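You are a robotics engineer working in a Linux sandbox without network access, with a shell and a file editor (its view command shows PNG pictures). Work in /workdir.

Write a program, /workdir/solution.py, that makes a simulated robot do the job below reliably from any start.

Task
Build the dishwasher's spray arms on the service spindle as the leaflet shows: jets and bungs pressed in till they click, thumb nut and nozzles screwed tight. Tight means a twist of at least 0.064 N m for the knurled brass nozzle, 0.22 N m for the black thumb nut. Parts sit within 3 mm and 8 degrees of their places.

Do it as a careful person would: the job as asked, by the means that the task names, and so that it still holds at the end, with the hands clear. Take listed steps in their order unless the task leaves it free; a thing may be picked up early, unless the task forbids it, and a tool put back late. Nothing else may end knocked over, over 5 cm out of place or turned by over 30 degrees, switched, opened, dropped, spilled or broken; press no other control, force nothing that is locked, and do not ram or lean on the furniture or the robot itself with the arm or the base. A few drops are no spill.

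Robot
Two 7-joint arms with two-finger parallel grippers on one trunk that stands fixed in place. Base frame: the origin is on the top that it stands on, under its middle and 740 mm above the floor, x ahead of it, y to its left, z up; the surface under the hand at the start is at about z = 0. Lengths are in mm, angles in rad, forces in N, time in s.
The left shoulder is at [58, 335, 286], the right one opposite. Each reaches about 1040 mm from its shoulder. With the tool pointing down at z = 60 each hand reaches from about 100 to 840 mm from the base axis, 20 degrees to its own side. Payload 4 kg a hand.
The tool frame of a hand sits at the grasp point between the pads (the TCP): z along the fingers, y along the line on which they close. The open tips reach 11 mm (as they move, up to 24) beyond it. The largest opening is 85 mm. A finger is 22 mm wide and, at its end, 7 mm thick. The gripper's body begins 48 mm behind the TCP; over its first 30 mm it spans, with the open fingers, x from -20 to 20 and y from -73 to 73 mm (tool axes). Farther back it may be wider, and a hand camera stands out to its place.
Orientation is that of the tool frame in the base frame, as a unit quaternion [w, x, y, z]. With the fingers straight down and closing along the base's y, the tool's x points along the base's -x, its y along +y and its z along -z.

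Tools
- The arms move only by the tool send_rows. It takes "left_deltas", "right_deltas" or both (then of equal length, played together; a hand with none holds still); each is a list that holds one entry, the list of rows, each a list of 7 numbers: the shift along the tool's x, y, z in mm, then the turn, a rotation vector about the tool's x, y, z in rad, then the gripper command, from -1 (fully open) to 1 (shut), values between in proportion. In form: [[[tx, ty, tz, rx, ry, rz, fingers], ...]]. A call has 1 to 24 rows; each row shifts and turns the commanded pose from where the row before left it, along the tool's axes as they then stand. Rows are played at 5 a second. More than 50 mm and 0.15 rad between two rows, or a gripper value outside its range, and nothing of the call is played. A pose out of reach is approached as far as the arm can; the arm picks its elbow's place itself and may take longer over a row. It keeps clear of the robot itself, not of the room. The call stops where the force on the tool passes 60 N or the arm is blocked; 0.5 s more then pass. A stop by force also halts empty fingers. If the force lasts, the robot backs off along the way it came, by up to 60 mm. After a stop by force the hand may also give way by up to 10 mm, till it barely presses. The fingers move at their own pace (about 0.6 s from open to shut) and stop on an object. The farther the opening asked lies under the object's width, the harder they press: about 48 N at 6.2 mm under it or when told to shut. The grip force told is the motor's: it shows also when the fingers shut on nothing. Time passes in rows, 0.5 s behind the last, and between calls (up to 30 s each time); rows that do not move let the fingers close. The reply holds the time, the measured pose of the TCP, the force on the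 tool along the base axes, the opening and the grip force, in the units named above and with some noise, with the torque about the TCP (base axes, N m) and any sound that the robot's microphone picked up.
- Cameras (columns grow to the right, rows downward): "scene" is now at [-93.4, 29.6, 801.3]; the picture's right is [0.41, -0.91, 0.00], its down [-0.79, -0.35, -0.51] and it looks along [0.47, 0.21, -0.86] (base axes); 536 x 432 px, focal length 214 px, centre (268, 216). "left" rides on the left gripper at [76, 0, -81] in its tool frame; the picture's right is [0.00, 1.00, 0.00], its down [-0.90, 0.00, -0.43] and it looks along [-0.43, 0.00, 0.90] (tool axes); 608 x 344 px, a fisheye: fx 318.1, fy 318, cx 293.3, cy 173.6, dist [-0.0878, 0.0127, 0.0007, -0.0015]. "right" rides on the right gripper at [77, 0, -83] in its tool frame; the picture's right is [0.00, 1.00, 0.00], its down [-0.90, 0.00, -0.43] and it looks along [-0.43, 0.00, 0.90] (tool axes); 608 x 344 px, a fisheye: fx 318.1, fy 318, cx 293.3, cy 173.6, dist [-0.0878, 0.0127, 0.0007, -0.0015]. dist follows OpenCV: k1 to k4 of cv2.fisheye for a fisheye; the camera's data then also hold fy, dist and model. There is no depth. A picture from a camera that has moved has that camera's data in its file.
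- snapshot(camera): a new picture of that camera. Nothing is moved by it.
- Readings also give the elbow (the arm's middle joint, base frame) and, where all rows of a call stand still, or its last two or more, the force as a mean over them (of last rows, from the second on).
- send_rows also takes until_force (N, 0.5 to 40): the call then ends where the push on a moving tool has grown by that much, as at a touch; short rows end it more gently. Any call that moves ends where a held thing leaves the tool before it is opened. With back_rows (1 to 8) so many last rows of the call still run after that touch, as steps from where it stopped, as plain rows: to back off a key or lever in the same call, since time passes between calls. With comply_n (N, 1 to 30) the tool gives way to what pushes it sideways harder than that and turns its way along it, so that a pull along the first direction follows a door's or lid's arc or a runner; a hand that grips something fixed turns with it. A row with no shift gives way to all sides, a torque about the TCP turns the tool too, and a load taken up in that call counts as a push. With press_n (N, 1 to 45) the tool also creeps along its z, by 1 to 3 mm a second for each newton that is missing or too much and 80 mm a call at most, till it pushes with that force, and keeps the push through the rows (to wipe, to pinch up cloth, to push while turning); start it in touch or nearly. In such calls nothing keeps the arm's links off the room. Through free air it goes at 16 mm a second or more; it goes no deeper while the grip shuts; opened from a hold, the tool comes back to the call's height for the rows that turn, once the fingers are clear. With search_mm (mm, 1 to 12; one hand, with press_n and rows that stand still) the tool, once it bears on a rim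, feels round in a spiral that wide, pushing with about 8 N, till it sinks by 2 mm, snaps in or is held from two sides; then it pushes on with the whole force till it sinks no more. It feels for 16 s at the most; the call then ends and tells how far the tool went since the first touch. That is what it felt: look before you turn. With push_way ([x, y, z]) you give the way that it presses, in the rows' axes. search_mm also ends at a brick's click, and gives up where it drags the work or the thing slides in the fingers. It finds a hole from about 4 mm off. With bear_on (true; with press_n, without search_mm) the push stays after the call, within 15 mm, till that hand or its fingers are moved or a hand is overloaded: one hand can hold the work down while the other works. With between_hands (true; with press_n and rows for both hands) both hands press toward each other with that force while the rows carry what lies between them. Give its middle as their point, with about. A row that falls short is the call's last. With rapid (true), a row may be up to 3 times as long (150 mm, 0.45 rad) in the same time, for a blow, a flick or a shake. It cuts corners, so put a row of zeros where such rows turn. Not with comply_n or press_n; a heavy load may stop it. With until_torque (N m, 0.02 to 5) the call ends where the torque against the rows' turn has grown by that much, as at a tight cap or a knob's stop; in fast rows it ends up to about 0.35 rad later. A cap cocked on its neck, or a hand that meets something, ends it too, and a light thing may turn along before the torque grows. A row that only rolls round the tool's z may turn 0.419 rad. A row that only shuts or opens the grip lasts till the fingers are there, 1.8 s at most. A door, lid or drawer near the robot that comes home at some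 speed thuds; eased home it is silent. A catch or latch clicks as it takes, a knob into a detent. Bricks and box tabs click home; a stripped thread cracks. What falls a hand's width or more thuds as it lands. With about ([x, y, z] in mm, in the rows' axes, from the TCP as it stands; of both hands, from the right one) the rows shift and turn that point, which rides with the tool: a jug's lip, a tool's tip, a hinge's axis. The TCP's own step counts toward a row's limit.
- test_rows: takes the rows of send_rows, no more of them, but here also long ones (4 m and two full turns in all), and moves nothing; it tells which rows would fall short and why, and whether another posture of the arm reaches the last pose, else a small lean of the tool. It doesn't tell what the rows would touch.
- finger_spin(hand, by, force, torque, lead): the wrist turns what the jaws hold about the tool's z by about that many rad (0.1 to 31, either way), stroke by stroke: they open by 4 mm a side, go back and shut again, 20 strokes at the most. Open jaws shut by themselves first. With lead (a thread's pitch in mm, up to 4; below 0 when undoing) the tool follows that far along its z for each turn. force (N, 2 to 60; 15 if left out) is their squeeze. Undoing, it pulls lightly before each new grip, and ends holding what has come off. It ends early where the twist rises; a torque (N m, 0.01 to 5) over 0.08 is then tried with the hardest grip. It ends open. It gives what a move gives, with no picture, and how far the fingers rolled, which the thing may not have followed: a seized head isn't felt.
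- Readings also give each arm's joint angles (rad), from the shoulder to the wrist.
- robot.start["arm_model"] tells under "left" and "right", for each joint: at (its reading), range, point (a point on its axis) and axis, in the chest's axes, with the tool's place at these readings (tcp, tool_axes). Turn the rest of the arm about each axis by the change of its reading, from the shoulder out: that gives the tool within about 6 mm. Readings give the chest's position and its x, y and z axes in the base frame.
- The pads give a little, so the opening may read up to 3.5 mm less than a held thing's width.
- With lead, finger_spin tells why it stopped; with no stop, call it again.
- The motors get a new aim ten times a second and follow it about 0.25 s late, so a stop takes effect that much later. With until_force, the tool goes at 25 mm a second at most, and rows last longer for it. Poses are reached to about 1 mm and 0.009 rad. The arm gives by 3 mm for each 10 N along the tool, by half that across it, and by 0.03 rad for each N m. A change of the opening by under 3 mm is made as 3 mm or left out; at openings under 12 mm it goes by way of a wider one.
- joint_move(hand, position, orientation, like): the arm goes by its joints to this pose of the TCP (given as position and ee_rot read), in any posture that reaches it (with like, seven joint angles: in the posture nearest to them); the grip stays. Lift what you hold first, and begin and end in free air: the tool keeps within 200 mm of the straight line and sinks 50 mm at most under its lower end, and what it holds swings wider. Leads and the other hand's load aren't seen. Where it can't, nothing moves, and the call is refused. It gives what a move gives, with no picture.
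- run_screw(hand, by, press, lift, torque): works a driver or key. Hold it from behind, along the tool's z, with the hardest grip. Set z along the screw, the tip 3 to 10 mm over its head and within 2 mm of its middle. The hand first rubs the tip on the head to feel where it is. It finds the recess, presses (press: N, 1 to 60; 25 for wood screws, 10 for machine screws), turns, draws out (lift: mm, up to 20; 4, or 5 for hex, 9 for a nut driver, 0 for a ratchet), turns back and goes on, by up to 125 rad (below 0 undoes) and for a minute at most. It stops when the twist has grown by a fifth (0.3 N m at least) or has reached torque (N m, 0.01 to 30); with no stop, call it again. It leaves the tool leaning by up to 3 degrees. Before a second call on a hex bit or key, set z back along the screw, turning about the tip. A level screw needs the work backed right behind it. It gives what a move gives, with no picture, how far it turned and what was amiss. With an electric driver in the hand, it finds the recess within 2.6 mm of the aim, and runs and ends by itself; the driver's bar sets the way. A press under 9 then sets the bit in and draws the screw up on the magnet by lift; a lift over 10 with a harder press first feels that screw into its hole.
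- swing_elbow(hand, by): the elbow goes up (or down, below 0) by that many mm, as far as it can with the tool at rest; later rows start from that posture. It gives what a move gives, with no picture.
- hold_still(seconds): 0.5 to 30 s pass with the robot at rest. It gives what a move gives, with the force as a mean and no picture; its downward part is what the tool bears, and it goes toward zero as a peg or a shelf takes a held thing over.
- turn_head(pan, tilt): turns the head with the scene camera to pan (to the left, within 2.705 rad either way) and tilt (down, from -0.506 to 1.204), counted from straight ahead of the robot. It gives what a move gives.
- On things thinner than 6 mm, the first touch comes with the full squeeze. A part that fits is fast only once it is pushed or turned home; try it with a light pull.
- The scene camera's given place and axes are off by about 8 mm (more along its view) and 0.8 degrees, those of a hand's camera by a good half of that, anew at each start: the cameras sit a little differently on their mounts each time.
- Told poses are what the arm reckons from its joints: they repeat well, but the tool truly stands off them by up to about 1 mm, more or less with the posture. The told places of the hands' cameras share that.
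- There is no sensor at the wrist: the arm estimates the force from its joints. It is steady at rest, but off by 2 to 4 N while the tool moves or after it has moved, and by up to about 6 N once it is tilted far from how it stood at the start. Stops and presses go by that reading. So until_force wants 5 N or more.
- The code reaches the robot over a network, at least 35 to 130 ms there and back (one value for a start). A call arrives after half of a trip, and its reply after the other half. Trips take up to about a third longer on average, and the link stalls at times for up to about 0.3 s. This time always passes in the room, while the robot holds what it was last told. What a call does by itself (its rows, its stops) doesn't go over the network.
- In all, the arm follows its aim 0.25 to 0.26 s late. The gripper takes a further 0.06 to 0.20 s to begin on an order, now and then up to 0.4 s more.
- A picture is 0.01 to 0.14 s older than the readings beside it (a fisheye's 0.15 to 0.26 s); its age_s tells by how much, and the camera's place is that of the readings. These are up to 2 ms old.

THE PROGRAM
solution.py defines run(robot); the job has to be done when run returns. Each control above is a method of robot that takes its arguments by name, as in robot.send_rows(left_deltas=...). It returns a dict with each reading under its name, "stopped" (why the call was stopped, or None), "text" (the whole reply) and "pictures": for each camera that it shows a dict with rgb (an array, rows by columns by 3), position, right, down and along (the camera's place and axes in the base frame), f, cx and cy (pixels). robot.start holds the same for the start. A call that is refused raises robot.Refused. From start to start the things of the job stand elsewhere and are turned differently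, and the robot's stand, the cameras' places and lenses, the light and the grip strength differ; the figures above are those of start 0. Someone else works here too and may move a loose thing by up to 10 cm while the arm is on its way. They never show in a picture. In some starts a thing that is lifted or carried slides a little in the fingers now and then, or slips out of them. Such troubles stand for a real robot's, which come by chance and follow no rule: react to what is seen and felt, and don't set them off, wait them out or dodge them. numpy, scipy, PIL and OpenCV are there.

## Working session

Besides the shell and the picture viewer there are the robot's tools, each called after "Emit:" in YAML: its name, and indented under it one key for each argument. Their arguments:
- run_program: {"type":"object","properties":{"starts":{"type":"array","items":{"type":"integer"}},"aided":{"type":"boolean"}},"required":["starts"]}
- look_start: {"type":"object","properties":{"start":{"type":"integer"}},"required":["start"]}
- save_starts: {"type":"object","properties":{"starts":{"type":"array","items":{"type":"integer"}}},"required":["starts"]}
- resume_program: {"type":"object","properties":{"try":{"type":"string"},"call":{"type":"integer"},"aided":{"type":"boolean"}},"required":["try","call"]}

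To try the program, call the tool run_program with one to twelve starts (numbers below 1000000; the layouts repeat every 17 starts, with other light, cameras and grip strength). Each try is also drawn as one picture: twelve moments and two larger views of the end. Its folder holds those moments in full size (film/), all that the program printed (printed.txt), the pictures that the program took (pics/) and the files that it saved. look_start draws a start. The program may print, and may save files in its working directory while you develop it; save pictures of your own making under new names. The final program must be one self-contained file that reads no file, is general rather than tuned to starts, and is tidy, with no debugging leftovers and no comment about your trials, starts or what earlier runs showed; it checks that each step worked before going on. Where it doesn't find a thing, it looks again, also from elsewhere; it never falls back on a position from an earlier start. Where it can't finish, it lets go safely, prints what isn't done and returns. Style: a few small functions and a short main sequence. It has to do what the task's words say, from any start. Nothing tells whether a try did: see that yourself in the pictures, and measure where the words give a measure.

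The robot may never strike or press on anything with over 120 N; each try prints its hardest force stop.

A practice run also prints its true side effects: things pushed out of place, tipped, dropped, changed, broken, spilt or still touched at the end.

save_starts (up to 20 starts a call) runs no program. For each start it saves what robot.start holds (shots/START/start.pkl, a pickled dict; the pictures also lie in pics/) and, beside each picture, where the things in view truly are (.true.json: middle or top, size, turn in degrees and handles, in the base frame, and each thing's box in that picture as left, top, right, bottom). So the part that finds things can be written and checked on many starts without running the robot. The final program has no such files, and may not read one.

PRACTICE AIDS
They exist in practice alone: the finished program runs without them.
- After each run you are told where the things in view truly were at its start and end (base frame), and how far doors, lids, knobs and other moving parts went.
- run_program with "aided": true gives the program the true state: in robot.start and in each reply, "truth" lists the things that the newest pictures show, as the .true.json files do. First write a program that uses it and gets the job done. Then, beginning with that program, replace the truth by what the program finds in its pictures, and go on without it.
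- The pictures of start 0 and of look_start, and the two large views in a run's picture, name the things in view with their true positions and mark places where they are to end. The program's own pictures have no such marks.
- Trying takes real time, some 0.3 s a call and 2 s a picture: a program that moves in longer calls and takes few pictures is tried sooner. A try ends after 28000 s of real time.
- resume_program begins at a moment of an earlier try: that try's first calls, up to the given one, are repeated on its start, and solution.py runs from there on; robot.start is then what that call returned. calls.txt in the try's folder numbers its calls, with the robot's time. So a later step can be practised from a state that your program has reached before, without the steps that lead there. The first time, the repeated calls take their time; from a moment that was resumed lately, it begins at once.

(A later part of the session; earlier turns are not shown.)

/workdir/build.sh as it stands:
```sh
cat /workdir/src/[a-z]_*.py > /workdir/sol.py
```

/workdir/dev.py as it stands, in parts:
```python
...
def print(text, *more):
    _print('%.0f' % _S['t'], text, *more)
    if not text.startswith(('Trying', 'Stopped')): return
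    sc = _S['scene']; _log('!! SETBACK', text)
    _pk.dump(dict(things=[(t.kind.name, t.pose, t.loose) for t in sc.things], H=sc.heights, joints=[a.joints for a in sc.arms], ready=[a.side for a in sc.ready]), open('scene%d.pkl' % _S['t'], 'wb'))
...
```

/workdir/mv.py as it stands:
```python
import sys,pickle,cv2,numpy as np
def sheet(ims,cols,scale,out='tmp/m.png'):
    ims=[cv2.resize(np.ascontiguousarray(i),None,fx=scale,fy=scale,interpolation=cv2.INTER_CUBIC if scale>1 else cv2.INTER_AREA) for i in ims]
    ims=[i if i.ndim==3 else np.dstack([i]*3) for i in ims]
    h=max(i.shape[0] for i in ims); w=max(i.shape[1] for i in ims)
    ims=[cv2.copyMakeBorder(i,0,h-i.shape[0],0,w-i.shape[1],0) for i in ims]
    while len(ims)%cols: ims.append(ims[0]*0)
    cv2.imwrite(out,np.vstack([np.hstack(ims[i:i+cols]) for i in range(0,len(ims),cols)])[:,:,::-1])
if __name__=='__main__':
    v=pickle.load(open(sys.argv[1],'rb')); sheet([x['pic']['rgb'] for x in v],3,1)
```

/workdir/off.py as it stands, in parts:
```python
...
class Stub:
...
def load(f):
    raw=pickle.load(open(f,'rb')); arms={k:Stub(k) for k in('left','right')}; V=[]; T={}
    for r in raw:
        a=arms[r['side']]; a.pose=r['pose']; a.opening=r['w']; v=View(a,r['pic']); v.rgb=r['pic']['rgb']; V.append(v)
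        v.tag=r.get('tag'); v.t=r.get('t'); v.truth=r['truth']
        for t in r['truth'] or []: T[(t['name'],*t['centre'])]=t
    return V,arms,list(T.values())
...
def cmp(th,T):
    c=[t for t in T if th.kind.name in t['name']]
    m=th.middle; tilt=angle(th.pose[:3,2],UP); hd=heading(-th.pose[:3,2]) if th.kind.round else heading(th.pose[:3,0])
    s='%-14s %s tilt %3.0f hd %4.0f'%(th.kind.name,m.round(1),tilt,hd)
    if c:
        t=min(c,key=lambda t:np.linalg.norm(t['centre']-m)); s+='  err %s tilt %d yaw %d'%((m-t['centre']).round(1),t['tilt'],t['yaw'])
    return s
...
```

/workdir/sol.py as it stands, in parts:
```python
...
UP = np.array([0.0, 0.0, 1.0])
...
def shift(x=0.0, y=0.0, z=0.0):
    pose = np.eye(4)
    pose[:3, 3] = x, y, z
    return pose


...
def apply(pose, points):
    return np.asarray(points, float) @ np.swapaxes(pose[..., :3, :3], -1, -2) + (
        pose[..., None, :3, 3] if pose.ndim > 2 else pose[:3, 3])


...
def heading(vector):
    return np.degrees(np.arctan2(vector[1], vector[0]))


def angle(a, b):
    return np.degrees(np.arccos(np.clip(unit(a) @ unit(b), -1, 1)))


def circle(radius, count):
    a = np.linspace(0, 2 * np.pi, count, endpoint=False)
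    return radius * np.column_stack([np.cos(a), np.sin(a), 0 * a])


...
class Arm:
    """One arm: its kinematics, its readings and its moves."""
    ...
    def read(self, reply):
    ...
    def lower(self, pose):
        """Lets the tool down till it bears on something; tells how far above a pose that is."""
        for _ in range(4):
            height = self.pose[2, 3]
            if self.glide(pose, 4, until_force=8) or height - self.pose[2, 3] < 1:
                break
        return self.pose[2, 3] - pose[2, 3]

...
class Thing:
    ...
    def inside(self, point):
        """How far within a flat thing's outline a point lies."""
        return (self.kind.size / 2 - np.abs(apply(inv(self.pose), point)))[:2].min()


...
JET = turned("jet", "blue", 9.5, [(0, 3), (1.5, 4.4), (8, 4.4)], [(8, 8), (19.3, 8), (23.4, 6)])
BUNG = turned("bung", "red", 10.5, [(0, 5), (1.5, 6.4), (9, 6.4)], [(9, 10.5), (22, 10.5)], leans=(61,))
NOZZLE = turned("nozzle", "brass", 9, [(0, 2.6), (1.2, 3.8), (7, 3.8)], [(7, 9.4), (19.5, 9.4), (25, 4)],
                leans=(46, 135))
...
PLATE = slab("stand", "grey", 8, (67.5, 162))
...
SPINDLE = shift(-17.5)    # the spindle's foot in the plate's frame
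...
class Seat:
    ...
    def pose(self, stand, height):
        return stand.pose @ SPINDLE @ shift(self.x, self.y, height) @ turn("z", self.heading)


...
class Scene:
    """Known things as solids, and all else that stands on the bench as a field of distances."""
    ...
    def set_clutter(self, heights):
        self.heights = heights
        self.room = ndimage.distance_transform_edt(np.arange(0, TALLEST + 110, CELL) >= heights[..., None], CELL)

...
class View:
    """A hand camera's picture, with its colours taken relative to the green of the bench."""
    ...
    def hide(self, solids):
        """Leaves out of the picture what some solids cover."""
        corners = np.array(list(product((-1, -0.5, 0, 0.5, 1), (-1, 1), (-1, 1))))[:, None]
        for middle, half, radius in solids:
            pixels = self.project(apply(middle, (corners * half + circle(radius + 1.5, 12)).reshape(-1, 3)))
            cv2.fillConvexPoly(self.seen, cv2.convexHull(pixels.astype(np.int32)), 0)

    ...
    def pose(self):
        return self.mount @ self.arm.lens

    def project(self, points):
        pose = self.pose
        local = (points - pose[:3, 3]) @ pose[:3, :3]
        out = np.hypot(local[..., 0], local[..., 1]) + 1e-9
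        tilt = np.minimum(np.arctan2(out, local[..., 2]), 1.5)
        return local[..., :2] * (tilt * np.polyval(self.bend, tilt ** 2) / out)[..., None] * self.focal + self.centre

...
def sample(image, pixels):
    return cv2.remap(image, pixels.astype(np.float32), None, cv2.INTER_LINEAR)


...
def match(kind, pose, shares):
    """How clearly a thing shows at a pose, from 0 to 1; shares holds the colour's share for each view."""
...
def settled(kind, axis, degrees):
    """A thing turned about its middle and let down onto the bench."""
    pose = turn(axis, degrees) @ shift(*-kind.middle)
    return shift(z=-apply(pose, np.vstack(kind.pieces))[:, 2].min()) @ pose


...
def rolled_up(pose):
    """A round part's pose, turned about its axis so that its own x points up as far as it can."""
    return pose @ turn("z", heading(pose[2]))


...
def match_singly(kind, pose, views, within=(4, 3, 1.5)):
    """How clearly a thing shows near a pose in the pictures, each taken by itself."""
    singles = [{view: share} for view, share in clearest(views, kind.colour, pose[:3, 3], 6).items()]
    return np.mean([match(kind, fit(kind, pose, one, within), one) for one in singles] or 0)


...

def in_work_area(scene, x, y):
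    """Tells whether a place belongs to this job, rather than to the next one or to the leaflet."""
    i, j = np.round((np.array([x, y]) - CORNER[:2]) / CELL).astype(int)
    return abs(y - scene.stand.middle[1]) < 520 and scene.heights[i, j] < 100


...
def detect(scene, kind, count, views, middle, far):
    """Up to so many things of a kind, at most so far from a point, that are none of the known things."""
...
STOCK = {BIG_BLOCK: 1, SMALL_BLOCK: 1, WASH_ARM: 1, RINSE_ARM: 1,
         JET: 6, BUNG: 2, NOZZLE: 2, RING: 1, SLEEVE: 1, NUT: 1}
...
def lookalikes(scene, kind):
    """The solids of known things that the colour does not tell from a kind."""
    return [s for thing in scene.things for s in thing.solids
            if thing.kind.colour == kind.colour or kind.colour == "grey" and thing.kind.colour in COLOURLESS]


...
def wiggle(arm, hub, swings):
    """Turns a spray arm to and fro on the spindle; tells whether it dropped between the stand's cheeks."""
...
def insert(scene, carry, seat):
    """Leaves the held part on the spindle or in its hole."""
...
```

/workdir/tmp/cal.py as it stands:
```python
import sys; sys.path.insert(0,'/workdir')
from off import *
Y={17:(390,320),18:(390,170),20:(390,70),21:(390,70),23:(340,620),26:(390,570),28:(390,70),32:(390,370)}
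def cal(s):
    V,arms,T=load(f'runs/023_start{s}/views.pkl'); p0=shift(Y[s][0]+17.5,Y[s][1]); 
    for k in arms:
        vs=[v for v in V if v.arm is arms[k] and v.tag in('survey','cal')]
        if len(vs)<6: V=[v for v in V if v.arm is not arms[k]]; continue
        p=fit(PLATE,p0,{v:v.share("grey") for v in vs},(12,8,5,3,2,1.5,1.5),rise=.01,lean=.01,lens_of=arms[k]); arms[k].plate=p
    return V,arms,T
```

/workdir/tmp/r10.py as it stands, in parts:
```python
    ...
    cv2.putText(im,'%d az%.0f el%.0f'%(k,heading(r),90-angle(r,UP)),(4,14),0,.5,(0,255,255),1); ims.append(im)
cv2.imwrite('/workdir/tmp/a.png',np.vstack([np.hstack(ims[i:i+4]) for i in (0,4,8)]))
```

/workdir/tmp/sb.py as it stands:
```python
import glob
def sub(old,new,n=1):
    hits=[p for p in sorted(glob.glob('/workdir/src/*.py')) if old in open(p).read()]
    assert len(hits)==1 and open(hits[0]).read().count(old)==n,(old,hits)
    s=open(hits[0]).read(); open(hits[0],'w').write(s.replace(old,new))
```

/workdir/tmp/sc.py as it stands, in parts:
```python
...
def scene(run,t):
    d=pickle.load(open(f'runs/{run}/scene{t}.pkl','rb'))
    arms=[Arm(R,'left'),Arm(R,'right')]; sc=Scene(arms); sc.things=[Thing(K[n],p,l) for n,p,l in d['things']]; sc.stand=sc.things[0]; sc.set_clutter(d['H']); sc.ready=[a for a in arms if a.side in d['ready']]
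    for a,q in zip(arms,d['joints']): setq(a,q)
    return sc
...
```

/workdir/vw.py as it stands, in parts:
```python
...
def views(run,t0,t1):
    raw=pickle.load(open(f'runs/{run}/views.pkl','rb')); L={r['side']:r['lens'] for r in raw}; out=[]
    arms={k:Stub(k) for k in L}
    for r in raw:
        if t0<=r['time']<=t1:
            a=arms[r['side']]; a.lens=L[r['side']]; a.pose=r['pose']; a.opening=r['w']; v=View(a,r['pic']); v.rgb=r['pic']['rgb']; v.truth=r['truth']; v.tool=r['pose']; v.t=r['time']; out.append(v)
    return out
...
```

```bash
cd /workdir; for s in 158 160 162 163; do echo == $s; grep "^ *[0-9]" runs/049_start$s/log.txt | tac | awk '{print} /bed_in/{exit}' | tac | grep -v joint | cut -c1-175 | sed "s/, 'about': \[[^]]*\]//; s/w 0.0 g[0-9]*//" | head -12; done; echo; grep -A9 "bed_in ('wash" runs/049_start162/log.txt | cut -c1-150; grep -A22 "plan_raking" runs/049_start163/log.txt | tail -23 | cut -c1-170; grep "seek ->" runs/049_start1{58,62,63}/log.txt | cut -c14-170
```

```text
== 158
 1004.0 bed_in ('rinse arm', 0, 0)
 1006.1    #472 send_ l  [456.7  68.8 151.9] F [1.9 0.8 1.7]  
 1007.9    #473 send_ l {'until_force': 8} [456.1  69.6 138. ] F [0.  2.1 1.9]  stopped in row 6 (left hand): FORCE
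 1009.0    #474 send_ l {'until_force': 8} [456.   69.6 138. ] F [-0.1  2.7  1.1]  stopped in row 3 (left hand): FORCE
 1009.0 wiggle 
 1011.1    #475 send_ l {'press_n': 6} [455.8  71.8 137.9] F [-0.4  0.5  5.1]  
 1013.3    #476 send_ l {'press_n': 6} [456.5  68.  138.1] F [-3.   5.1  8.2]  
 1016.7    #477 send_ l {'press_n': 6} [456.1  77.7 134.3] F [1.5 2.4 1.2]  
 1018.2    #478 send_ l {'until_force': 8} [456.   77.4 126.7] F [0.4 2.9 2.3]  stopped in row 4 (left hand): FORCE
 1019.4    #479 send_ l {'until_force': 8} [455.9  77.4 126.7] F [0.5 2.8 2.3]  stopped in row 2 (left hand): FORCE
 1020.3    #480 send_ l  [455.8  77.3 139.4] F [0.7 2.2 0.2]  
 1021.2    #481 send_ l  [455.2  77.5 178.8] F [1.6 2.7 2.6]  
== 160
 2997.7 bed_in ('rinse arm', 0, 0)
 2999.8    #1304 send_ r  [407.1  18.6 151.3] F [ 0.   0.1 -0.1]  
 3002.3    #1305 send_ r {'until_force': 8} [407.7  19.7 126.2] F [-0.9  1.6 -0.1]  stopped in row 8 (right hand): FORCE
 3003.7    #1306 send_ r {'until_force': 8} [407.6  19.7 126.3] F [-1.   1.3 -0.6]  stopped in row 2 (right hand): FORCE
 3004.8    #1307 send_ r  [407.6  20.1 138.3] F [-1.8  1.7 -0.7]  
 3005.8    #1308 send_ r  [407.2  19.7 179. ] F [-3.2  0.2 -0.3]  
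== 162
 1174.9 bed_in ('rinse arm', 0, 0)
 1177.0    #585 send_ l  [456.5 569.  152.2] F [0.8 0.1 1. ]  
 1178.9    #586 send_ l {'until_force': 8} [456.9 568.9 137.7] F [-1.6 -0.2  1.5]  stopped in row 7 (left hand): FORCE
 1180.0    #587 send_ l {'until_force': 8} [456.9 568.9 137.6] F [-1.1 -0.6  0. ]  stopped in row 3 (left hand): FORCE
 1180.0 wiggle 
 1182.2    #588 send_ l {'press_n': 6} [456.9 571.3 137.9] F [-1.8 -4.   5.9]  
 1184.3    #589 send_ l {'press_n': 6} [456.6 568.5 137.5] F [-2.   1.1  5.7]  
 1187.7    #590 send_ l {'press_n': 6} [457.2 576.7 137.4] F [-0.4 -3.2  4.8]  
 1192.2    #591 send_ l {'press_n': 6} [456.3 561.3 131.1] F [-1.2 -0.7 -0.7]  
 1193.6    #592 send_ l {'until_force': 8} [456.5 561.  126.4] F [-0.6 -0.1  0.1]  stopped in row 3 (left hand): FORCE
 1194.8    #593 send_ l {'until_force': 8} [456.5 561.1 126.4] F [-0.5  0.2 -0.6]  stopped in row 2 (left hand): FORCE
 1195.9    #594 send_ l  [456.  561.1 138.3] F [-0.5 -0.5 -0.8]  
== 163
 1214.5 bed_in ('rinse arm', 0, 0)
 1216.7    #552 send_ l  [456.3 -31.1 152.5] F [ 0.5  1.2 -0.5]  
 1218.4    #553 send_ l {'until_force': 8} [456.8 -31.4 138.5] F [-1.3  2.3  0.9]  stopped in row 6 (left hand): FORCE
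 1219.6    #554 send_ l {'until_force': 8} [456.7 -31.3 138.4] F [-0.9  2.8  1. ]  stopped in row 3 (left hand): FORCE
 1219.6 wiggle 
 1221.8    #555 send_ l {'press_n': 6} [456.9 -30.2 138. ] F [-0.3 -0.9  5.4]  
 1224.0    #556 send_ l {'press_n': 6} [457.4 -33.  138.5] F [-0.7  6.9  6.4]  
 1227.4    #557 send_ l {'press_n': 6} [456.5 -23.3 135.2] F [-0.4  0.6 -0.2]  
 1228.9    #558 send_ l {'until_force': 8} [456.9 -22.6 126.9] F [-1.   0.1  2.5]  stopped in row 4 (left hand): FORCE
 1230.1    #559 send_ l {'until_force': 8} [456.7 -22.8 126.9] F [-0.7 -0.2  2. ]  stopped in row 2 (left hand): FORCE
 1231.3    #560 send_ l  [456.1 -22.5 138.7] F [-1.   0.6 -1.3]  
 1232.3    #561 send_ l  [456.5 -22.9 179.6] F [ 0.2 -0.4 -3.2]  

  328.7 bed_in ('wash arm', 0, 0)
  330.1    #166 joint l  [389.7 699.7 178.7] F [-0.2  0.6 -1.2] w 55.1 g0 
  331.7    #167 send_ l  [389.6 699.9 108.2] F [-0.6 -0.3  0.7] w 0.0 g47 
  334.1    #168 send_ l {'until_force': 8} [390.5 699.3  82.5] F [-1.2  0.9  1. ] w 0.0 g47 stopped in row 8 (left hand): FORCE
  335.4    #169 send_ l {'until_force': 8} [389.6 700.2  82.5] F [-0.1  0.7  0.1] w 0.0 g46 stopped in row 2 (left hand): FORCE
  336.6    #170 send_ l  [390.  699.8  94.4] F [ 0.5  1.1 -0.5] w 0.0 g47 
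  338.1    #171 send_ l  [389.7 699.2 178.7] F [-0.3 -0.2 -1.3] w 0.0 g47 
  338.1 seek ('jet', array([328.5, 547.6,  16. ]))
  339.5    #172 joint l  [321.  590.8 189. ] F [ 0.2  1.5 -0.4] w 0.0 g46 
  340.8    #173 send_ l  [322.1 590.7 188.2] F [-0.8  0.3  0.4] w 85.3 g0 
  931.5 plan_raking -> rinse arm [ 341.6 -325.     7. ] tilt 0 hd 87.5 by left tilt 5/5 grip 0.0 cost 0.3/3.0 spare 14/14 to [261.2 -89.7  39.6] aside [-68.9  12.2  -0. ]
  931.5 take [ 344.7 -252.9   26. ]
  963.3    #417 joint r  [ 463.5 -434.   338.8] F [-0.5  0.3 -0.6] w 84.6 g0 
  966.9    #418 joint r  [ 240.1 -700.1  340.3] F [-0.2  0.8 -1.6] w 84.6 g0 
  968.4    #419 joint l  [234.7 695.3 422.7] F [ 0.7  2.2 -2.2] w 41.0 g0 
  971.4    #420 joint l  [596.8 321.9 355. ] F [ 1.2  0.4 -0.4] w 41.0 g0 
  974.4    #421 joint l  [ 344.  -253.1  258.6] F [ 1.6  0.6 -1.5] w 41.0 g0 
  975.9    #422 joint l  [ 345.  -253.2  178.2] F [ 1.4 -0.1  1.3] w 41.0 g0 
  977.5    #423 send_ l  [ 344.1 -252.1   71.6] F [1.9 0.2 0.7] w 41.0 g0 
  977.5 look -> view 67 (0.0s)
  977.5 close_look -> rinse arm [ 341.3 -325.1    6.9] tilt 0 hd 87.7 TRUE err [ 0.3  0.9 -0.1] tilt 0 yaw 88 (0.1s)
  978.9    #425 send_ l  [ 343.9 -253.8   45.4] F [0.7 0.7 1.8] w 41.0 g0 
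  980.4    #426 send_ l {'until_force': 8} [ 343.9 -252.5   25.8] F [ 0.1 -0.7  1.2] w 41.0 g0 
  981.6    #427 send_ l  [ 343.9 -252.5   26.1] F [ 0.1 -0.6  1.3] w 25.0 g0 
  982.9    #428 send_ l  [ 343.8 -252.5   26. ] F [-0.1 -0.6  1.8] w 22.6 g21 
  983.7    #429 send_ l  [ 343.8 -252.5   26.1] F [-0.2 -0.5  1.8] w 22.6 g42 
  984.7    #430 send_ l  [ 344.  -253.2   38.1] F [ 0.  -0.3 -2.9] w 22.6 g42 
  985.6    #431 send_ l  [ 344.4 -252.7   69.5] F [ 0.5  3.  -3.7] w 22.6 g41 
  987.8    #432 joint l  [ 307.7 -214.5  110.2] F [-0.4 -0.4 -2.1] w 22.6 g42 
  990.4    #433 joint l  [ 267.5 -172.6   80.1] F [ 1.7 -0.2 -0.6] w 22.6 g41 
  992.4    #434 joint l  [ 228.  -127.4  119.9] F [ 1.5  0.5 -1.6] w 22.6 g41 
  994.6    #435 joint l  [192.2 -77.5 108.4] F [ 1.8  0.2 -1. ] w 22.6 g42 
  995.8    #436 send_ l  [191.4 -76.5  64.3] F [ 0.   1.2 -1. ] w 22.6 g41 
t158/log.txt:  469.3 seek -> jet [402.  153.7  16. ] tilt 90 hd -38.8 score 0.69 TRUE err [-2.  -0.3 -0. ] tilt 90 yaw -148 (6.4s)
t158/log.txt:  580.8 seek -> rinse arm [ 382.4 -291.7    7. ] tilt 0 hd -71.9 score 0.88 TRUE err [ 0.4 -0.7 -0. ] tilt 0 yaw 108 (2.0s)
t158/log.txt:  596.6 seek -> jet [447.8 176.6  16. ] tilt 90 hd 89.1 score 0.82 TRUE err [-0.2 -0.4 -0. ] tilt 90 yaw 179 (0.7s)
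t158/log.txt:  654.7 seek -> jet [520.4 307.5   8. ] tilt 90 hd 75.8 score 0.93 TRUE err [-0.6 -0.5  0. ] tilt 90 yaw 165 (1.0s)
t158/log.txt:  764.8 seek -> bung [437.2 217.9  19. ] tilt 0 hd 58.3 score 0.95 TRUE err [-0.8 -1.1 -0. ] tilt 0 yaw -122 (0.7s)
t158/log.txt:  892.1 seek -> rinse arm [ 388.4 -227.     6.9] tilt 0 hd -87.4 score 0.80 TRUE err [ 0.4 -0.  -0.1] tilt 0 yaw 93 (2.0s)
t162/log.txt:  108.5 seek -> jet [442.1 671.4  16. ] tilt 90 hd 34.1 score 0.87 TRUE err [ 0.1 -0.6  0. ] tilt 90 yaw 124 (0.7s)
t162/log.txt:  533.2 seek -> jet [392.7 506.1  16. ] tilt 90 hd -62.3 score 0.45 TRUE err [-0.3 -1.9 -0. ] tilt 90 yaw 13 (5.6s)
t162/log.txt:  613.9 seek -> rinse arm [401.7 186.7   6.8] tilt 0 hd 9.1 score 0.73 TRUE err [ 0.7 -0.3 -0.2] tilt 0 yaw 9 (2.0s)
t162/log.txt:  628.1 seek -> jet [430.1 517.5  16. ] tilt 90 hd 107.3 score 0.75 TRUE err [ 0.1 -0.5  0. ] tilt 90 yaw -164 (0.7s)
t162/log.txt:  913.8 seek -> bung [395.3 620.5  19. ] tilt 0 hd 32.1 score 0.48 TRUE err [-1.7 -0.5  0. ] tilt 0 yaw 111 (5.8s)
t162/log.txt: 1032.1 seek -> rinse arm [399.3 186.    7. ] tilt 0 hd 8.6 score 0.90 TRUE err [-1.7 -1.  -0. ] tilt 0 yaw 8 (5.8s)
t162/log.txt: 1048.4 seek -> bung [438.6 619.2  19. ] tilt 0 hd -44.5 score 0.74 TRUE err [-0.4  0.2  0. ] tilt 0 yaw 101 (1.1s)
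t163/log.txt:  685.7 seek -> jet [401.2  20.   16. ] tilt 90 hd 43.3 score 0.63 TRUE err [-0.8 -6.  -0. ] tilt 90 yaw -112 (6.8s)
t163/log.txt:  809.2 seek -> rinse arm [ 341.6 -325.     7. ] tilt 0 hd 87.5 score 0.91 TRUE err [ 0.6  1.  -0. ] tilt 0 yaw 88 (2.1s)
t163/log.txt:  826.7 seek -> jet [499.8  -4.    8. ] tilt 90 hd -40.0 score 0.90 TRUE err [0.8 0.  0. ] tilt 90 yaw 49 (0.9s)
t163/log.txt:  931.5 seek -> bung [ 406.6 -115.3   19. ] tilt 0 hd 165.5 score 0.72 TRUE err [-0.4  0.7 -0. ] tilt 0 yaw 127 (0.8s)
t163/log.txt: 1048.4 seek -> rinse arm [ 342.  -326.7    7. ] tilt 0 hd 87.0 score 0.84 TRUE err [ 0.   0.3 -0. ] tilt 0 yaw 87 (2.0s)
t163/log.txt: 1063.8 seek -> bung [ 443.9 -122.1   19. ] tilt 0 hd -71.8 score 0.87 TRUE err [ 0.9  0.9 -0. ] tilt 0 yaw 136 (0.9s)
```

```bash
cd /workdir; cat off.py | head -40; cat > tmp/u1.py <<'EOF'
# the views of a dev-logged run between two times, as a sheet
import sys,pickle,cv2,numpy as np
run,t0,t1=sys.argv[1],float(sys.argv[2]),float(sys.argv[3]); tgt=np.array(eval(sys.argv[4]),float)
sys.path.insert(0,'/workdir')
from off import *
D=pickle.load(open(f'/workdir/runs/{run}/views.pkl','rb')); ims=[]
for i,d in enumerate(D):
    if t0<d['time']<t1:
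        a=Stub(d['side']); a.pose,a.opening,a.lens=d['pose'],d['w'],d['lens']; v=View(a,d['pic']); r=v.pose[:3,3]-tgt; u,w=v.project(tgt[None])[0]
        if 20<u<588 and 20<w<324 and np.linalg.norm(r)<420:
            im=cv2.warpAffine(d['pic']['rgb'][:,:,::-1].copy(),np.float32([[2.5,0,100-2.5*u],[0,2.5,80-2.5*w]]),(200,160),flags=cv2.INTER_CUBIC)
            cv2.circle(im,(100,80),2,(0,255,255),-1); cv2.putText(im,'%d az%.0f z%.0f d%.0f'%(i,heading(r),angle(r,UP),np.linalg.norm(r)),(2,12),0,.42,(0,255,255),1); ims.append(im)
ims=ims[:24]
while len(ims)%6: ims.append(ims[0]*0)
cv2.imwrite('/workdir/tmp/a.png',np.vstack([np.hstack(ims[i:i+6]) for i in range(0,len(ims),6)]))
EOF
python3 tmp/u1.py 049_start160 513 816 346,101,16
```

```text
# offline helpers
import os; os.system('sh /workdir/build.sh')
from sol import *
import pickle,glob,time
from mv import sheet
np.set_printoptions(precision=2,suppress=True,linewidth=170)
class Stub:
    def __init__(s,side): s.side=side; s.lens=np.eye(4)
def load(f):
    raw=pickle.load(open(f,'rb')); arms={k:Stub(k) for k in('left','right')}; V=[]; T={}
    for r in raw:
        a=arms[r['side']]; a.pose=r['pose']; a.opening=r['w']; v=View(a,r['pic']); v.rgb=r['pic']['rgb']; V.append(v)
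        v.tag=r.get('tag'); v.t=r.get('t'); v.truth=r['truth']
        for t in r['truth'] or []: T[(t['name'],*t['centre'])]=t
    return V,arms,list(T.values())
def draw(v,things,im=None,s=1):
    im=cv2.resize(v.rgb if im is None else im,None,fx=s,fy=s,interpolation=cv2.INTER_CUBIC).copy()
    for k,p in things:
        _,px,w=outline(v,k,p)
        for (u,x),d in zip(px,w):
            cv2.circle(im,(int(((u+.5)*s-.5)*16),int(((x+.5)*s-.5)*16)),8,(255,0,255),-1,cv2.LINE_AA,4)
    return im
def crop(v,things,pt,r=40,s=4,im=None):
    big=draw(v,things,im,s); u,w=((v.project(np.array([pt],float))[0]+.5)*s).astype(int); big=cv2.copyMakeBorder(big,*[r*s*3]*4,0)
    u=np.clip(u,-r*s,big.shape[1]-7*r*s); w=np.clip(w,-r*s,big.shape[0]-7*r*s)
    return big[w+2*r*s:w+4*r*s,u+2*r*s:u+4*r*s]
def cmp(th,T):
    c=[t for t in T if th.kind.name in t['name']]
    m=th.middle; tilt=angle(th.pose[:3,2],UP); hd=heading(-th.pose[:3,2]) if th.kind.round else heading(th.pose[:3,0])
    s='%-14s %s tilt %3.0f hd %4.0f'%(th.kind.name,m.round(1),tilt,hd)
    if c:
        t=min(c,key=lambda t:np.linalg.norm(t['centre']-m)); s+='  err %s tilt %d yaw %d'%((m-t['centre']).round(1),t['tilt'],t['yaw'])
    return s
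STARTS=(17,18,20,21,23,26,28,32)Traceback (most recent call last):
  File "/workdir/tmp/u1.py", line 6, in <module>
    D=pickle.load(open(f'/workdir/runs/{run}/views.pkl','rb')); ims=[]
                  ~~~~^^^^^^^^^^^^^^^^^^^^^^^^^^^^^^^^^^^^^^^
FileNotFoundError: [Errno 2] No such file or directory: '/workdir/runs/<function run at 0x7fc3be9e0220>/views.pkl'
```

View /workdir/tmp/a.png

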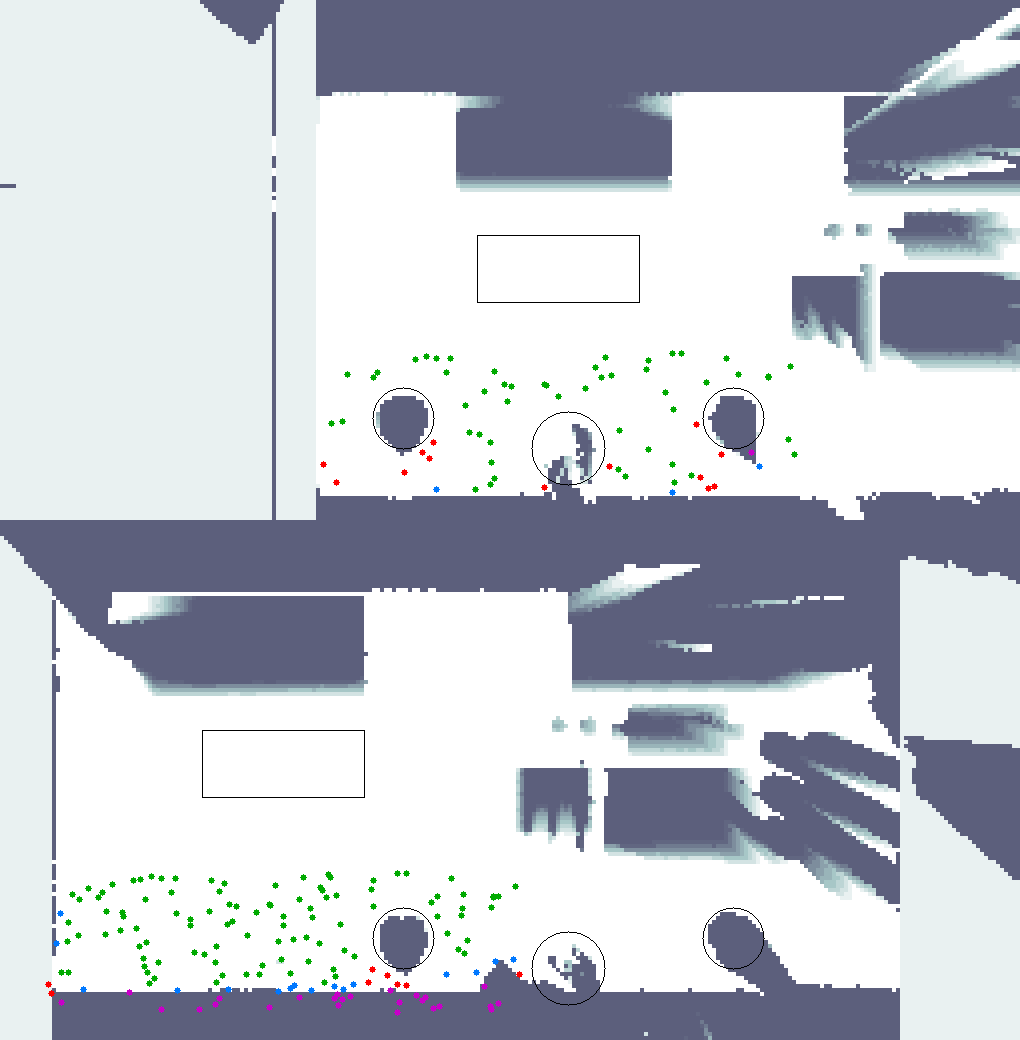

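```bash
cd /workdir; cat > tmp/e7.py <<'EOF'
from sb import sub
sub('''    above = arm.lower(below) - 6
    if above > 4 and wiggle(arm, seat.part.middle, (3, -6, 10, -14, 17)):
        above = arm.lower(shift(z=below[2, 3] - arm.pose[2, 3]) @ arm.pose) - 6
''','''    above = arm.lower(below) - 6
    for swing in (6, -12, 15, -17):
        if above > 4:
            wiggle(arm, seat.part.middle, [swing])
            above = arm.lower(shift(z=below[2, 3] - arm.pose[2, 3]) @ arm.pose) - 6
''')
EOF
cd tmp; python3 e7.py; cd ..; sed -i 's/^run,t0,t1=/RUN,t0,t1=/; s/runs\/{run}/runs\/{RUN}/' tmp/u1.py; python3 tmp/u1.py 049_start160 513 816 346,101,16
```

```text
(no output)
```

View /workdir/tmp/a.png

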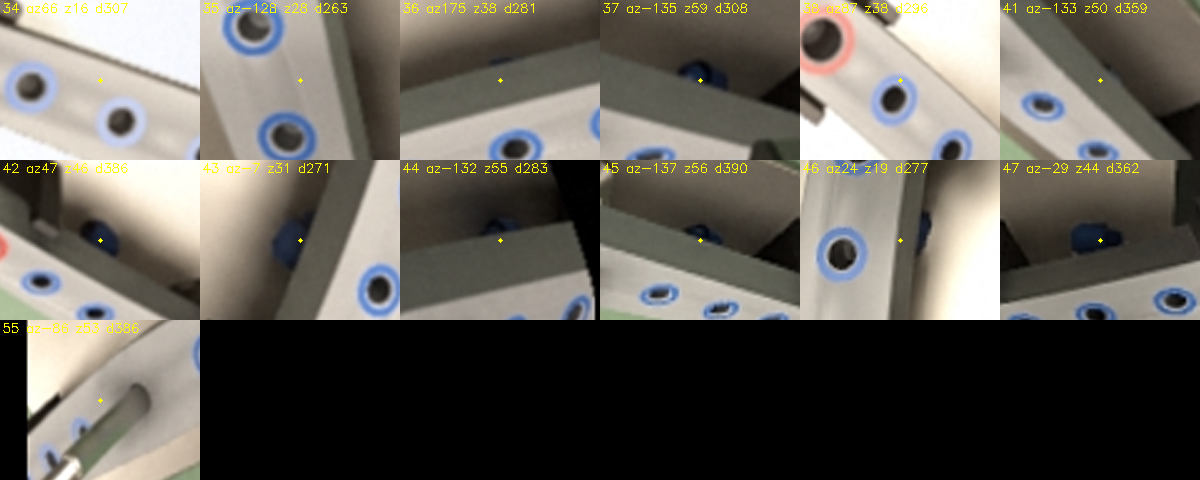

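```bash
cd /workdir; cat > tmp/u2.py <<'EOF'
# pooled detection under the wash arm on the views of a dev-logged seek
import sys,re; sys.path.insert(0,'/workdir'); sys.path.insert(0,'/workdir/tmp')
from off import *
from p1 import R
K={k.name:k for k in [PLATE,*STOCK]}
def test(RUN):
    D=pickle.load(open(f'/workdir/runs/{RUN}/views.pkl','rb')); L=open(f'/workdir/runs/{RUN}/log.txt').read().split('\n')
    ev=[(float(l[:7]),l[8:]) for l in L if re.match(r" *[\d.]+ (seek |!! SETBACK.*found)",l)]
    for (t0,a),(t1,b) in zip(ev,ev[1:]):
        m=re.match(r"seek \('(jet|bung)'",a)
        if not m or t1-t0<100: continue
        kind=K[m[1]]; f=min(glob.glob(f'/workdir/runs/{RUN}/scene*.pkl'),key=lambda f:abs(int(re.findall(r'\d+',f)[-1])-t1)); d=pickle.load(open(f,'rb'))
        sc=Scene([Arm(R,'left'),Arm(R,'right')]); sc.things=[Thing(K[n],p,l) for n,p,l in d['things']]; sc.stand=sc.things[0]; sc.set_clutter(d['H'])
        sc.things=[t for t in sc.things if not (t.kind is kind and t.loose and sc.stand.inside(t.middle)>0)]
        V=[]; T=[]
        for r in D:
            if t0<r['time']<=t1:
                s=Stub(r['side']); s.pose,s.opening,s.lens=r['pose'],r['w'],r['lens']; v=View(s,r['pic']); v.hide(sc.fixtures+lookalikes(sc,kind)); V.append(v); T+=r['truth'] or []
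        print(RUN,t0,kind.name,len(V),'views; run said',b[:100])
        for n in (6,12,18,len(V)):
            c=time.time(); F=detect(sc,kind,1,V[:n],sc.stand.middle,150)
            print('    ',n,F and cmp(F[0],T)+' score %.2f singly %.2f'%(F[0].score,match_singly(kind,F[0].pose,V[:n],(8,4,3,1.5))),'%.1fs'%(time.time()-c),flush=True)
for r in sys.argv[1:]: test(r)
EOF
(timeout 500 python3 tmp/u2.py 049_start160 > tmp/u2a.txt 2>&1 &); timeout 500 python3 tmp/u2.py 049_start158 049_start162 049_start163 > tmp/u2b.txt 2>&1; sleep 45; cat tmp/u2a.txt tmp/u2b.txt | cut -c1-170
```

```text
049_start160 513.5 jet 35 views; run said !! SETBACK Trying again, as a jet is not to be found.
     6 [] 0.3s
     12 [] 0.5s
     18 [] 0.7s
     35 [] 1.2s
049_start160 815.1 jet 35 views; run said !! SETBACK Trying again, as a jet is not to be found.
     6 [] 0.2s
     12 [] 0.5s
     18 [] 0.7s
     35 [] 1.4s
049_start160 1135.1 jet 36 views; run said !! SETBACK Trying again, as a jet is not to be found.
     6 [] 0.2s
     12 [] 0.4s
     18 [] 0.6s
     36 [] 1.2s
049_start160 1485.0 jet 34 views; run said seek -> jet [353.  106.3  16. ] tilt 90 hd -84.8 score 0.48 TRUE err [ 7.   5.3 -0. ] tilt 90 yaw 16
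     6 jet            [352.8 106.2  16. ] tilt  90 hd  -85  err [ 6.8  5.2 -0. ] tilt 90 yaw 167 score 0.48 singly 0.00 0.3s
     12 jet            [352.8 106.2  16. ] tilt  90 hd  -85  err [ 6.8  5.2 -0. ] tilt 90 yaw 167 score 0.46 singly 0.00 0.5s
     18 jet            [352.8 106.2  16. ] tilt  90 hd  -85  err [ 6.8  5.2 -0. ] tilt 90 yaw 167 score 0.46 singly 0.00 0.7s
     34 jet            [352.8 106.2  16. ] tilt  90 hd  -85  err [ 6.8  5.2 -0. ] tilt 90 yaw 167 score 0.46 singly 0.00 1.3s
049_start160 2025.4 bung 35 views; run said seek -> bung [335.3 -16.1  18.5] tilt 90 hd -140.0 score 0.53 TRUE err [ 3.3  3.9 -0.5] tilt 0 yaw 6
     6 bung           [332.  -19.8  19. ] tilt   0 hd   31  err [-0.   0.2  0. ] tilt 0 yaw 66 score 0.55 singly 0.34 0.4s
     12 bung           [335.3 -17.   18.5] tilt  90 hd -144  err [ 3.3  3.  -0.5] tilt 0 yaw 66 score 0.53 singly 0.47 0.6s
     18 bung           [335.3 -17.   18.5] tilt  90 hd -144  err [ 3.3  3.  -0.5] tilt 0 yaw 66 score 0.53 singly 0.47 0.9s
     35 bung           [332.7 -18.9  19. ] tilt   0 hd  -28  err [0.7 1.1 0. ] tilt 0 yaw 66 score 0.51 singly 0.42 1.5s
049_start160 2424.8 bung 35 views; run said seek -> bung [331.6 -19.6  19. ] tilt 0 hd 12.1 score 0.68 TRUE err [-0.4  0.4  0. ] tilt 0 yaw 66 (
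     6 bung           [331.9 -19.6  19. ] tilt   0 hd    3  err [-0.1  0.4  0. ] tilt 0 yaw 66 score 0.66 singly 0.55 0.5s
     12 bung           [331.9 -19.6  19. ] tilt   0 hd    3  err [-0.1  0.4  0. ] tilt 0 yaw 66 score 0.66 singly 0.44 0.7s
     18 bung           [331.9 -19.6  19. ] tilt   0 hd    3  err [-0.1  0.4  0. ] tilt 0 yaw 66 score 0.66 singly 0.44 0.9s
     35 bung           [331.7 -19.7  19. ] tilt   0 hd   -5  err [-0.3  0.3  0. ] tilt 0 yaw 66 score 0.66 singly 0.46 1.6s
049_start158 277.0 jet 28 views; run said seek -> jet [402.  153.7  16. ] tilt 90 hd -38.8 score 0.69 TRUE err [-2.  -0.3 -0. ] tilt 90 yaw -1
     6 jet            [402.4 153.7  16. ] tilt  90 hd  -50  err [-1.6 -0.3  0. ] tilt 90 yaw -148 score 0.60 singly 0.29 0.4s
     12 jet            [402.6 153.5  16. ] tilt  90 hd  -43  err [-1.4 -0.5  0. ] tilt 90 yaw -148 score 0.59 singly 0.34 0.7s
     18 jet            [402.6 153.5  16. ] tilt  90 hd  -43  err [-1.4 -0.5  0. ] tilt 90 yaw -148 score 0.59 singly 0.34 0.9s
     28 jet            [402.6 153.5  16. ] tilt  90 hd  -43  err [-1.4 -0.5  0. ] tilt 90 yaw -148 score 0.59 singly 0.28 1.2s
049_start162 338.1 jet 30 views; run said seek -> jet [392.7 506.1  16. ] tilt 90 hd -62.3 score 0.45 TRUE err [-0.3 -1.9 -0. ] tilt 90 yaw 13
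     6 jet            [392.7 506.1  16. ] tilt  90 hd  -62  err [-0.3 -1.9 -0. ] tilt 90 yaw 13 score 0.46 singly 0.45 0.4s
     12 jet            [392.7 506.1  16. ] tilt  90 hd  -62  err [-0.3 -1.9 -0. ] tilt 90 yaw 13 score 0.47 singly 0.45 0.5s
     18 jet            [400.  505.2  16. ] tilt  90 hd -165  err [ 7.  -2.8  0. ] tilt 90 yaw 13 score 0.51 singly 0.15 0.8s
     30 jet            [400.  505.2  16. ] tilt  90 hd -165  err [ 7.  -2.8  0. ] tilt 90 yaw 13 score 0.51 singly 0.15 1.2s
049_start162 706.6 bung 30 views; run said seek -> bung [395.3 620.5  19. ] tilt 0 hd 32.1 score 0.48 TRUE err [-1.7 -0.5  0. ] tilt 0 yaw 111 
     6 bung           [395.3 620.5  19. ] tilt   0 hd   32  err [-1.7 -0.5  0. ] tilt 0 yaw 111 score 0.48 singly 0.24 0.5s
     12 bung           [395.3 620.5  19. ] tilt   0 hd   32  err [-1.7 -0.5  0. ] tilt 0 yaw 111 score 0.48 singly 0.24 0.6s
     18 bung           [394.6 620.8  19. ] tilt   0 hd  -70  err [-2.4 -0.2  0. ] tilt 0 yaw 111 score 0.70 singly 0.34 1.0s
     30 bung           [394.6 620.8  19. ] tilt   0 hd  -70  err [-2.4 -0.2  0. ] tilt 0 yaw 111 score 0.70 singly 0.26 1.3s
049_start163 401.6 jet 32 views; run said seek -> jet [401.2  20.   16. ] tilt 90 hd 43.3 score 0.63 TRUE err [-0.8 -6.  -0. ] tilt 90 yaw -11
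     6 [] 0.2s
     12 jet            [400.7  20.1  16. ] tilt  90 hd   39  err [-1.3 -5.9 -0. ] tilt 90 yaw -112 score 0.63 singly 0.56 0.5s
     18 jet            [400.7  20.1  16. ] tilt  90 hd   39  err [-1.3 -5.9 -0. ] tilt 90 yaw -112 score 0.63 singly 0.56 0.7s
     32 jet            [402.5  20.4  16. ] tilt  90 hd   46  err [ 0.5 -5.6  0. ] tilt 90 yaw -112 score 0.64 singly 0.23 1.2s
```

```bash
cd /workdir; cat > tmp/e8.py <<'EOF'
from sb import sub
sub('''def in_work_area(''','''def glimpse(scene, kind, views):
    """A coloured part of which too little shows under the wash arm to tell how it lies, in a list of one or none."""
    strip = np.stack(np.meshgrid(np.arange(-24, 25.0), np.arange(-120, 121.0), [PLATE.height + kind.width / 2]), -1)
    strip, votes, weights = apply(scene.stand.pose @ SPINDLE, strip[:, :, 0]), 0, 0.3
    for view in views:
        pixels = view.project(strip)
        seen = sample(view.seen, pixels)
        votes, weights = votes + seen * sample(view.share(kind.colour), pixels), weights + seen
    votes, weights = (ndimage.gaussian_filter(plan, kind.width / 4) for plan in (votes, weights))
    share = votes / weights
    x, y, _ = strip[np.unravel_index(share.argmax(), share.shape)]
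    found = Thing(kind, rolled_up(shift(x, y, PLATE.height) @ settled(kind, "y", 90)), score=share.max())
    return [found] if found.score > 0.0 else []


def in_work_area(''')
EOF
cd tmp; python3 e8.py; cd ..; python3 - <<'EOF'
s=open('/workdir/tmp/u2.py').read()
s=s.replace("F=detect(sc,kind,1,V[:n],sc.stand.middle,150)","F=glimpse(sc,kind,V[:n])").replace("+' score %.2f singly %.2f'%(F[0].score,match_singly(kind,F[0].pose,V[:n],(8,4,3,1.5)))","+' score %.2f'%F[0].score+' | nozzle %.2f'%glimpse(sc,NOZZLE,V[:n])[0].score+' other %.2f'%glimpse(sc,JET if kind is BUNG else BUNG,V[:n])[0].score")
s=s.replace("(6,12,18,len(V))","(6,12,len(V))")
open('/workdir/tmp/u3.py','w').write(s)
EOF
(timeout 500 python3 tmp/u3.py 049_start160 > tmp/u2a.txt 2>&1 &); sleep 2; timeout 500 python3 tmp/u3.py 049_start158 049_start162 049_start163 > tmp/u2b.txt 2>&1; sleep 20; cat tmp/u2a.txt tmp/u2b.txt | sed 's/tilt  90 hd.*err/err/; s/; run said.*//' | cut -c1-170
```

```text
049_start160 513.5 jet 35 views
Traceback (most recent call last):
  File "/workdir/tmp/u3.py", line 23, in <module>
    for r in sys.argv[1:]: test(r)
                           ~~~~^^^
  File "/workdir/tmp/u3.py", line 22, in test
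    print('    ',n,F and cmp(F[0],T)+' score %.2f'%F[0].score+' | nozzle %.2f'%glimpse(sc,NOZZLE,V[:n])[0].score+' other %.2f'%glimpse(sc,JET if kind is BUNG else BUNG,V[
                                                                               ~~~~~~~~~~~~~~~~~~~~~~~~^^^
IndexError: list index out of range
049_start158 277.0 jet 28 views
Traceback (most recent call last):
  File "/workdir/tmp/u3.py", line 23, in <module>
    for r in sys.argv[1:]: test(r)
                           ~~~~^^^
  File "/workdir/tmp/u3.py", line 22, in test
    print('    ',n,F and cmp(F[0],T)+' score %.2f'%F[0].score+' | nozzle %.2f'%glimpse(sc,NOZZLE,V[:n])[0].score+' other %.2f'%glimpse(sc,JET if kind is BUNG else BUNG,V[
                                                                               ~~~~~~~~~~~~~~~~~~~~~~~~^^^
IndexError: list index out of range
```

```bash
cd /workdir; sed -i 's/found.score > 0.0 else/found.score > -1 else/' src/e_find.py; sh build.sh
(timeout 500 python3 tmp/u3.py 049_start160 > tmp/u2a.txt 2>&1 &); sleep 2; timeout 500 python3 tmp/u3.py 049_start158 049_start162 049_start163 > tmp/u2b.txt 2>&1; sleep 20; cat tmp/u2a.txt tmp/u2b.txt | sed 's/tilt  90 hd.*err/err/; s/; run said.*//' | cut -c1-170
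```

```text
049_start160 513.5 jet 35 views
     6 jet            [342.2  97.5  16. ] err [-3.8 -3.5  0. ] tilt 90 yaw 167 score 0.15 | nozzle 0.00 other 0.71 0.0s
     12 jet            [342.2  97.5  16. ] err [-3.8 -3.5  0. ] tilt 90 yaw 167 score 0.14 | nozzle 0.00 other 0.81 0.0s
     35 jet            [342.2  97.5  16. ] err [-3.8 -3.5  0. ] tilt 90 yaw 167 score 0.14 | nozzle 0.00 other 0.76 0.1s
049_start160 815.1 jet 35 views
     6 jet            [342.2  96.5  16. ] err [-3.8 -4.5  0. ] tilt 90 yaw 167 score 0.21 | nozzle 0.00 other 0.71 0.0s
     12 jet            [342.2  96.5  16. ] err [-3.8 -4.5  0. ] tilt 90 yaw 167 score 0.21 | nozzle 0.00 other 0.81 0.0s
     35 jet            [342.2  96.5  16. ] err [-3.8 -4.5  0. ] tilt 90 yaw 167 score 0.20 | nozzle 0.00 other 0.77 0.1s
049_start160 1135.1 jet 36 views
     6 jet            [342.2 101.5  16. ] err [-3.8  0.5  0. ] tilt 90 yaw 167 score 0.08 | nozzle 0.00 other 0.71 0.0s
     12 jet            [342.2 100.5  16. ] err [-3.8 -0.5  0. ] tilt 90 yaw 167 score 0.07 | nozzle 0.00 other 0.76 0.0s
     36 jet            [342.2 100.5  16. ] err [-3.8 -0.5  0. ] tilt 90 yaw 167 score 0.07 | nozzle 0.00 other 0.73 0.1s
049_start160 1485.0 jet 34 views
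     6 jet            [346.2 105.5  16. ] err [0.2 4.5 0. ] tilt 90 yaw 167 score 0.58 | nozzle 0.00 other 0.72 0.0s
     12 jet            [346.2 105.5  16. ] err [0.2 4.5 0. ] tilt 90 yaw 167 score 0.57 | nozzle 0.00 other 0.76 0.0s
     34 jet            [346.2 105.5  16. ] err [0.2 4.5 0. ] tilt 90 yaw 167 score 0.55 | nozzle 0.00 other 0.74 0.1s
049_start160 2025.4 bung 35 views
     6 bung           [333.  -19.5  18.5] err [ 1.   0.5 -0.5] tilt 0 yaw 66 score 0.68 | nozzle 0.00 other 0.00 0.0s
     12 bung           [334.  -17.5  18.5] err [ 2.   2.5 -0.5] tilt 0 yaw 66 score 0.79 | nozzle 0.00 other 0.00 0.0s
     35 bung           [335.  -18.5  18.5] err [ 3.   1.5 -0.5] tilt 0 yaw 66 score 0.77 | nozzle 0.00 other 0.00 0.1s
049_start160 2424.8 bung 35 views
     6 bung           [332.  -19.5  18.5] err [-0.   0.5 -0.5] tilt 0 yaw 66 score 0.78 | nozzle 0.00 other 0.00 0.0s
     12 bung           [333.  -19.5  18.5] err [ 1.   0.5 -0.5] tilt 0 yaw 66 score 0.78 | nozzle 0.00 other 0.00 0.0s
     35 bung           [334.  -20.5  18.5] err [ 2.  -0.5 -0.5] tilt 0 yaw 66 score 0.77 | nozzle 0.00 other 0.00 0.1s
049_start158 277.0 jet 28 views
     6 jet            [406.6 149.7  16. ] err [ 2.6 -4.3  0. ] tilt 90 yaw -148 score 0.61 | nozzle 0.00 other 0.51 0.0s
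     12 jet            [405.6 149.7  16. ] err [ 1.6 -4.3  0. ] tilt 90 yaw -148 score 0.69 | nozzle 0.00 other 0.49 0.0s
     28 jet            [405.6 149.7  16. ] err [ 1.6 -4.3  0. ] tilt 90 yaw -148 score 0.68 | nozzle 0.00 other 0.61 0.1s
049_start162 338.1 jet 30 views
     6 jet            [391.8 509.5  16. ] err [-1.2  1.5  0. ] tilt 90 yaw 13 score 0.60 | nozzle 0.00 other 0.48 0.0s
     12 jet            [392.8 508.5  16. ] err [-0.2  0.5  0. ] tilt 90 yaw 13 score 0.62 | nozzle 0.00 other 0.49 0.0s
     30 jet            [391.8 509.5  16. ] err [-1.2  1.5  0. ] tilt 90 yaw 13 score 0.61 | nozzle 0.00 other 0.48 0.1s
049_start162 706.6 bung 30 views
     6 bung           [388.8 622.5  18.5] err [-8.2  1.5 -0.5] tilt 0 yaw 111 score 0.39 | nozzle 0.00 other 0.00 0.0s
     12 bung           [388.8 622.5  18.5] err [-8.2  1.5 -0.5] tilt 0 yaw 111 score 0.38 | nozzle 0.00 other 0.00 0.0s
     30 bung           [393.8 620.5  18.5] err [-3.2 -0.5 -0.5] tilt 0 yaw 111 score 0.43 | nozzle 0.00 other 0.00 0.1s
049_start163 401.6 jet 32 views
     6 jet            [412.   25.2  16. ] err [10.  -0.8  0. ] tilt 90 yaw -112 score 0.11 | nozzle 0.00 other 0.61 0.0s
     12 jet            [405.   24.2  16. ] err [ 3.  -1.8  0. ] tilt 90 yaw -112 score 0.54 | nozzle 0.00 other 0.61 0.0s
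     32 jet            [403.   24.2  16. ] err [ 1.  -1.8  0. ] tilt 90 yaw -112 score 0.66 | nozzle 0.00 other 0.80 0.1s
```

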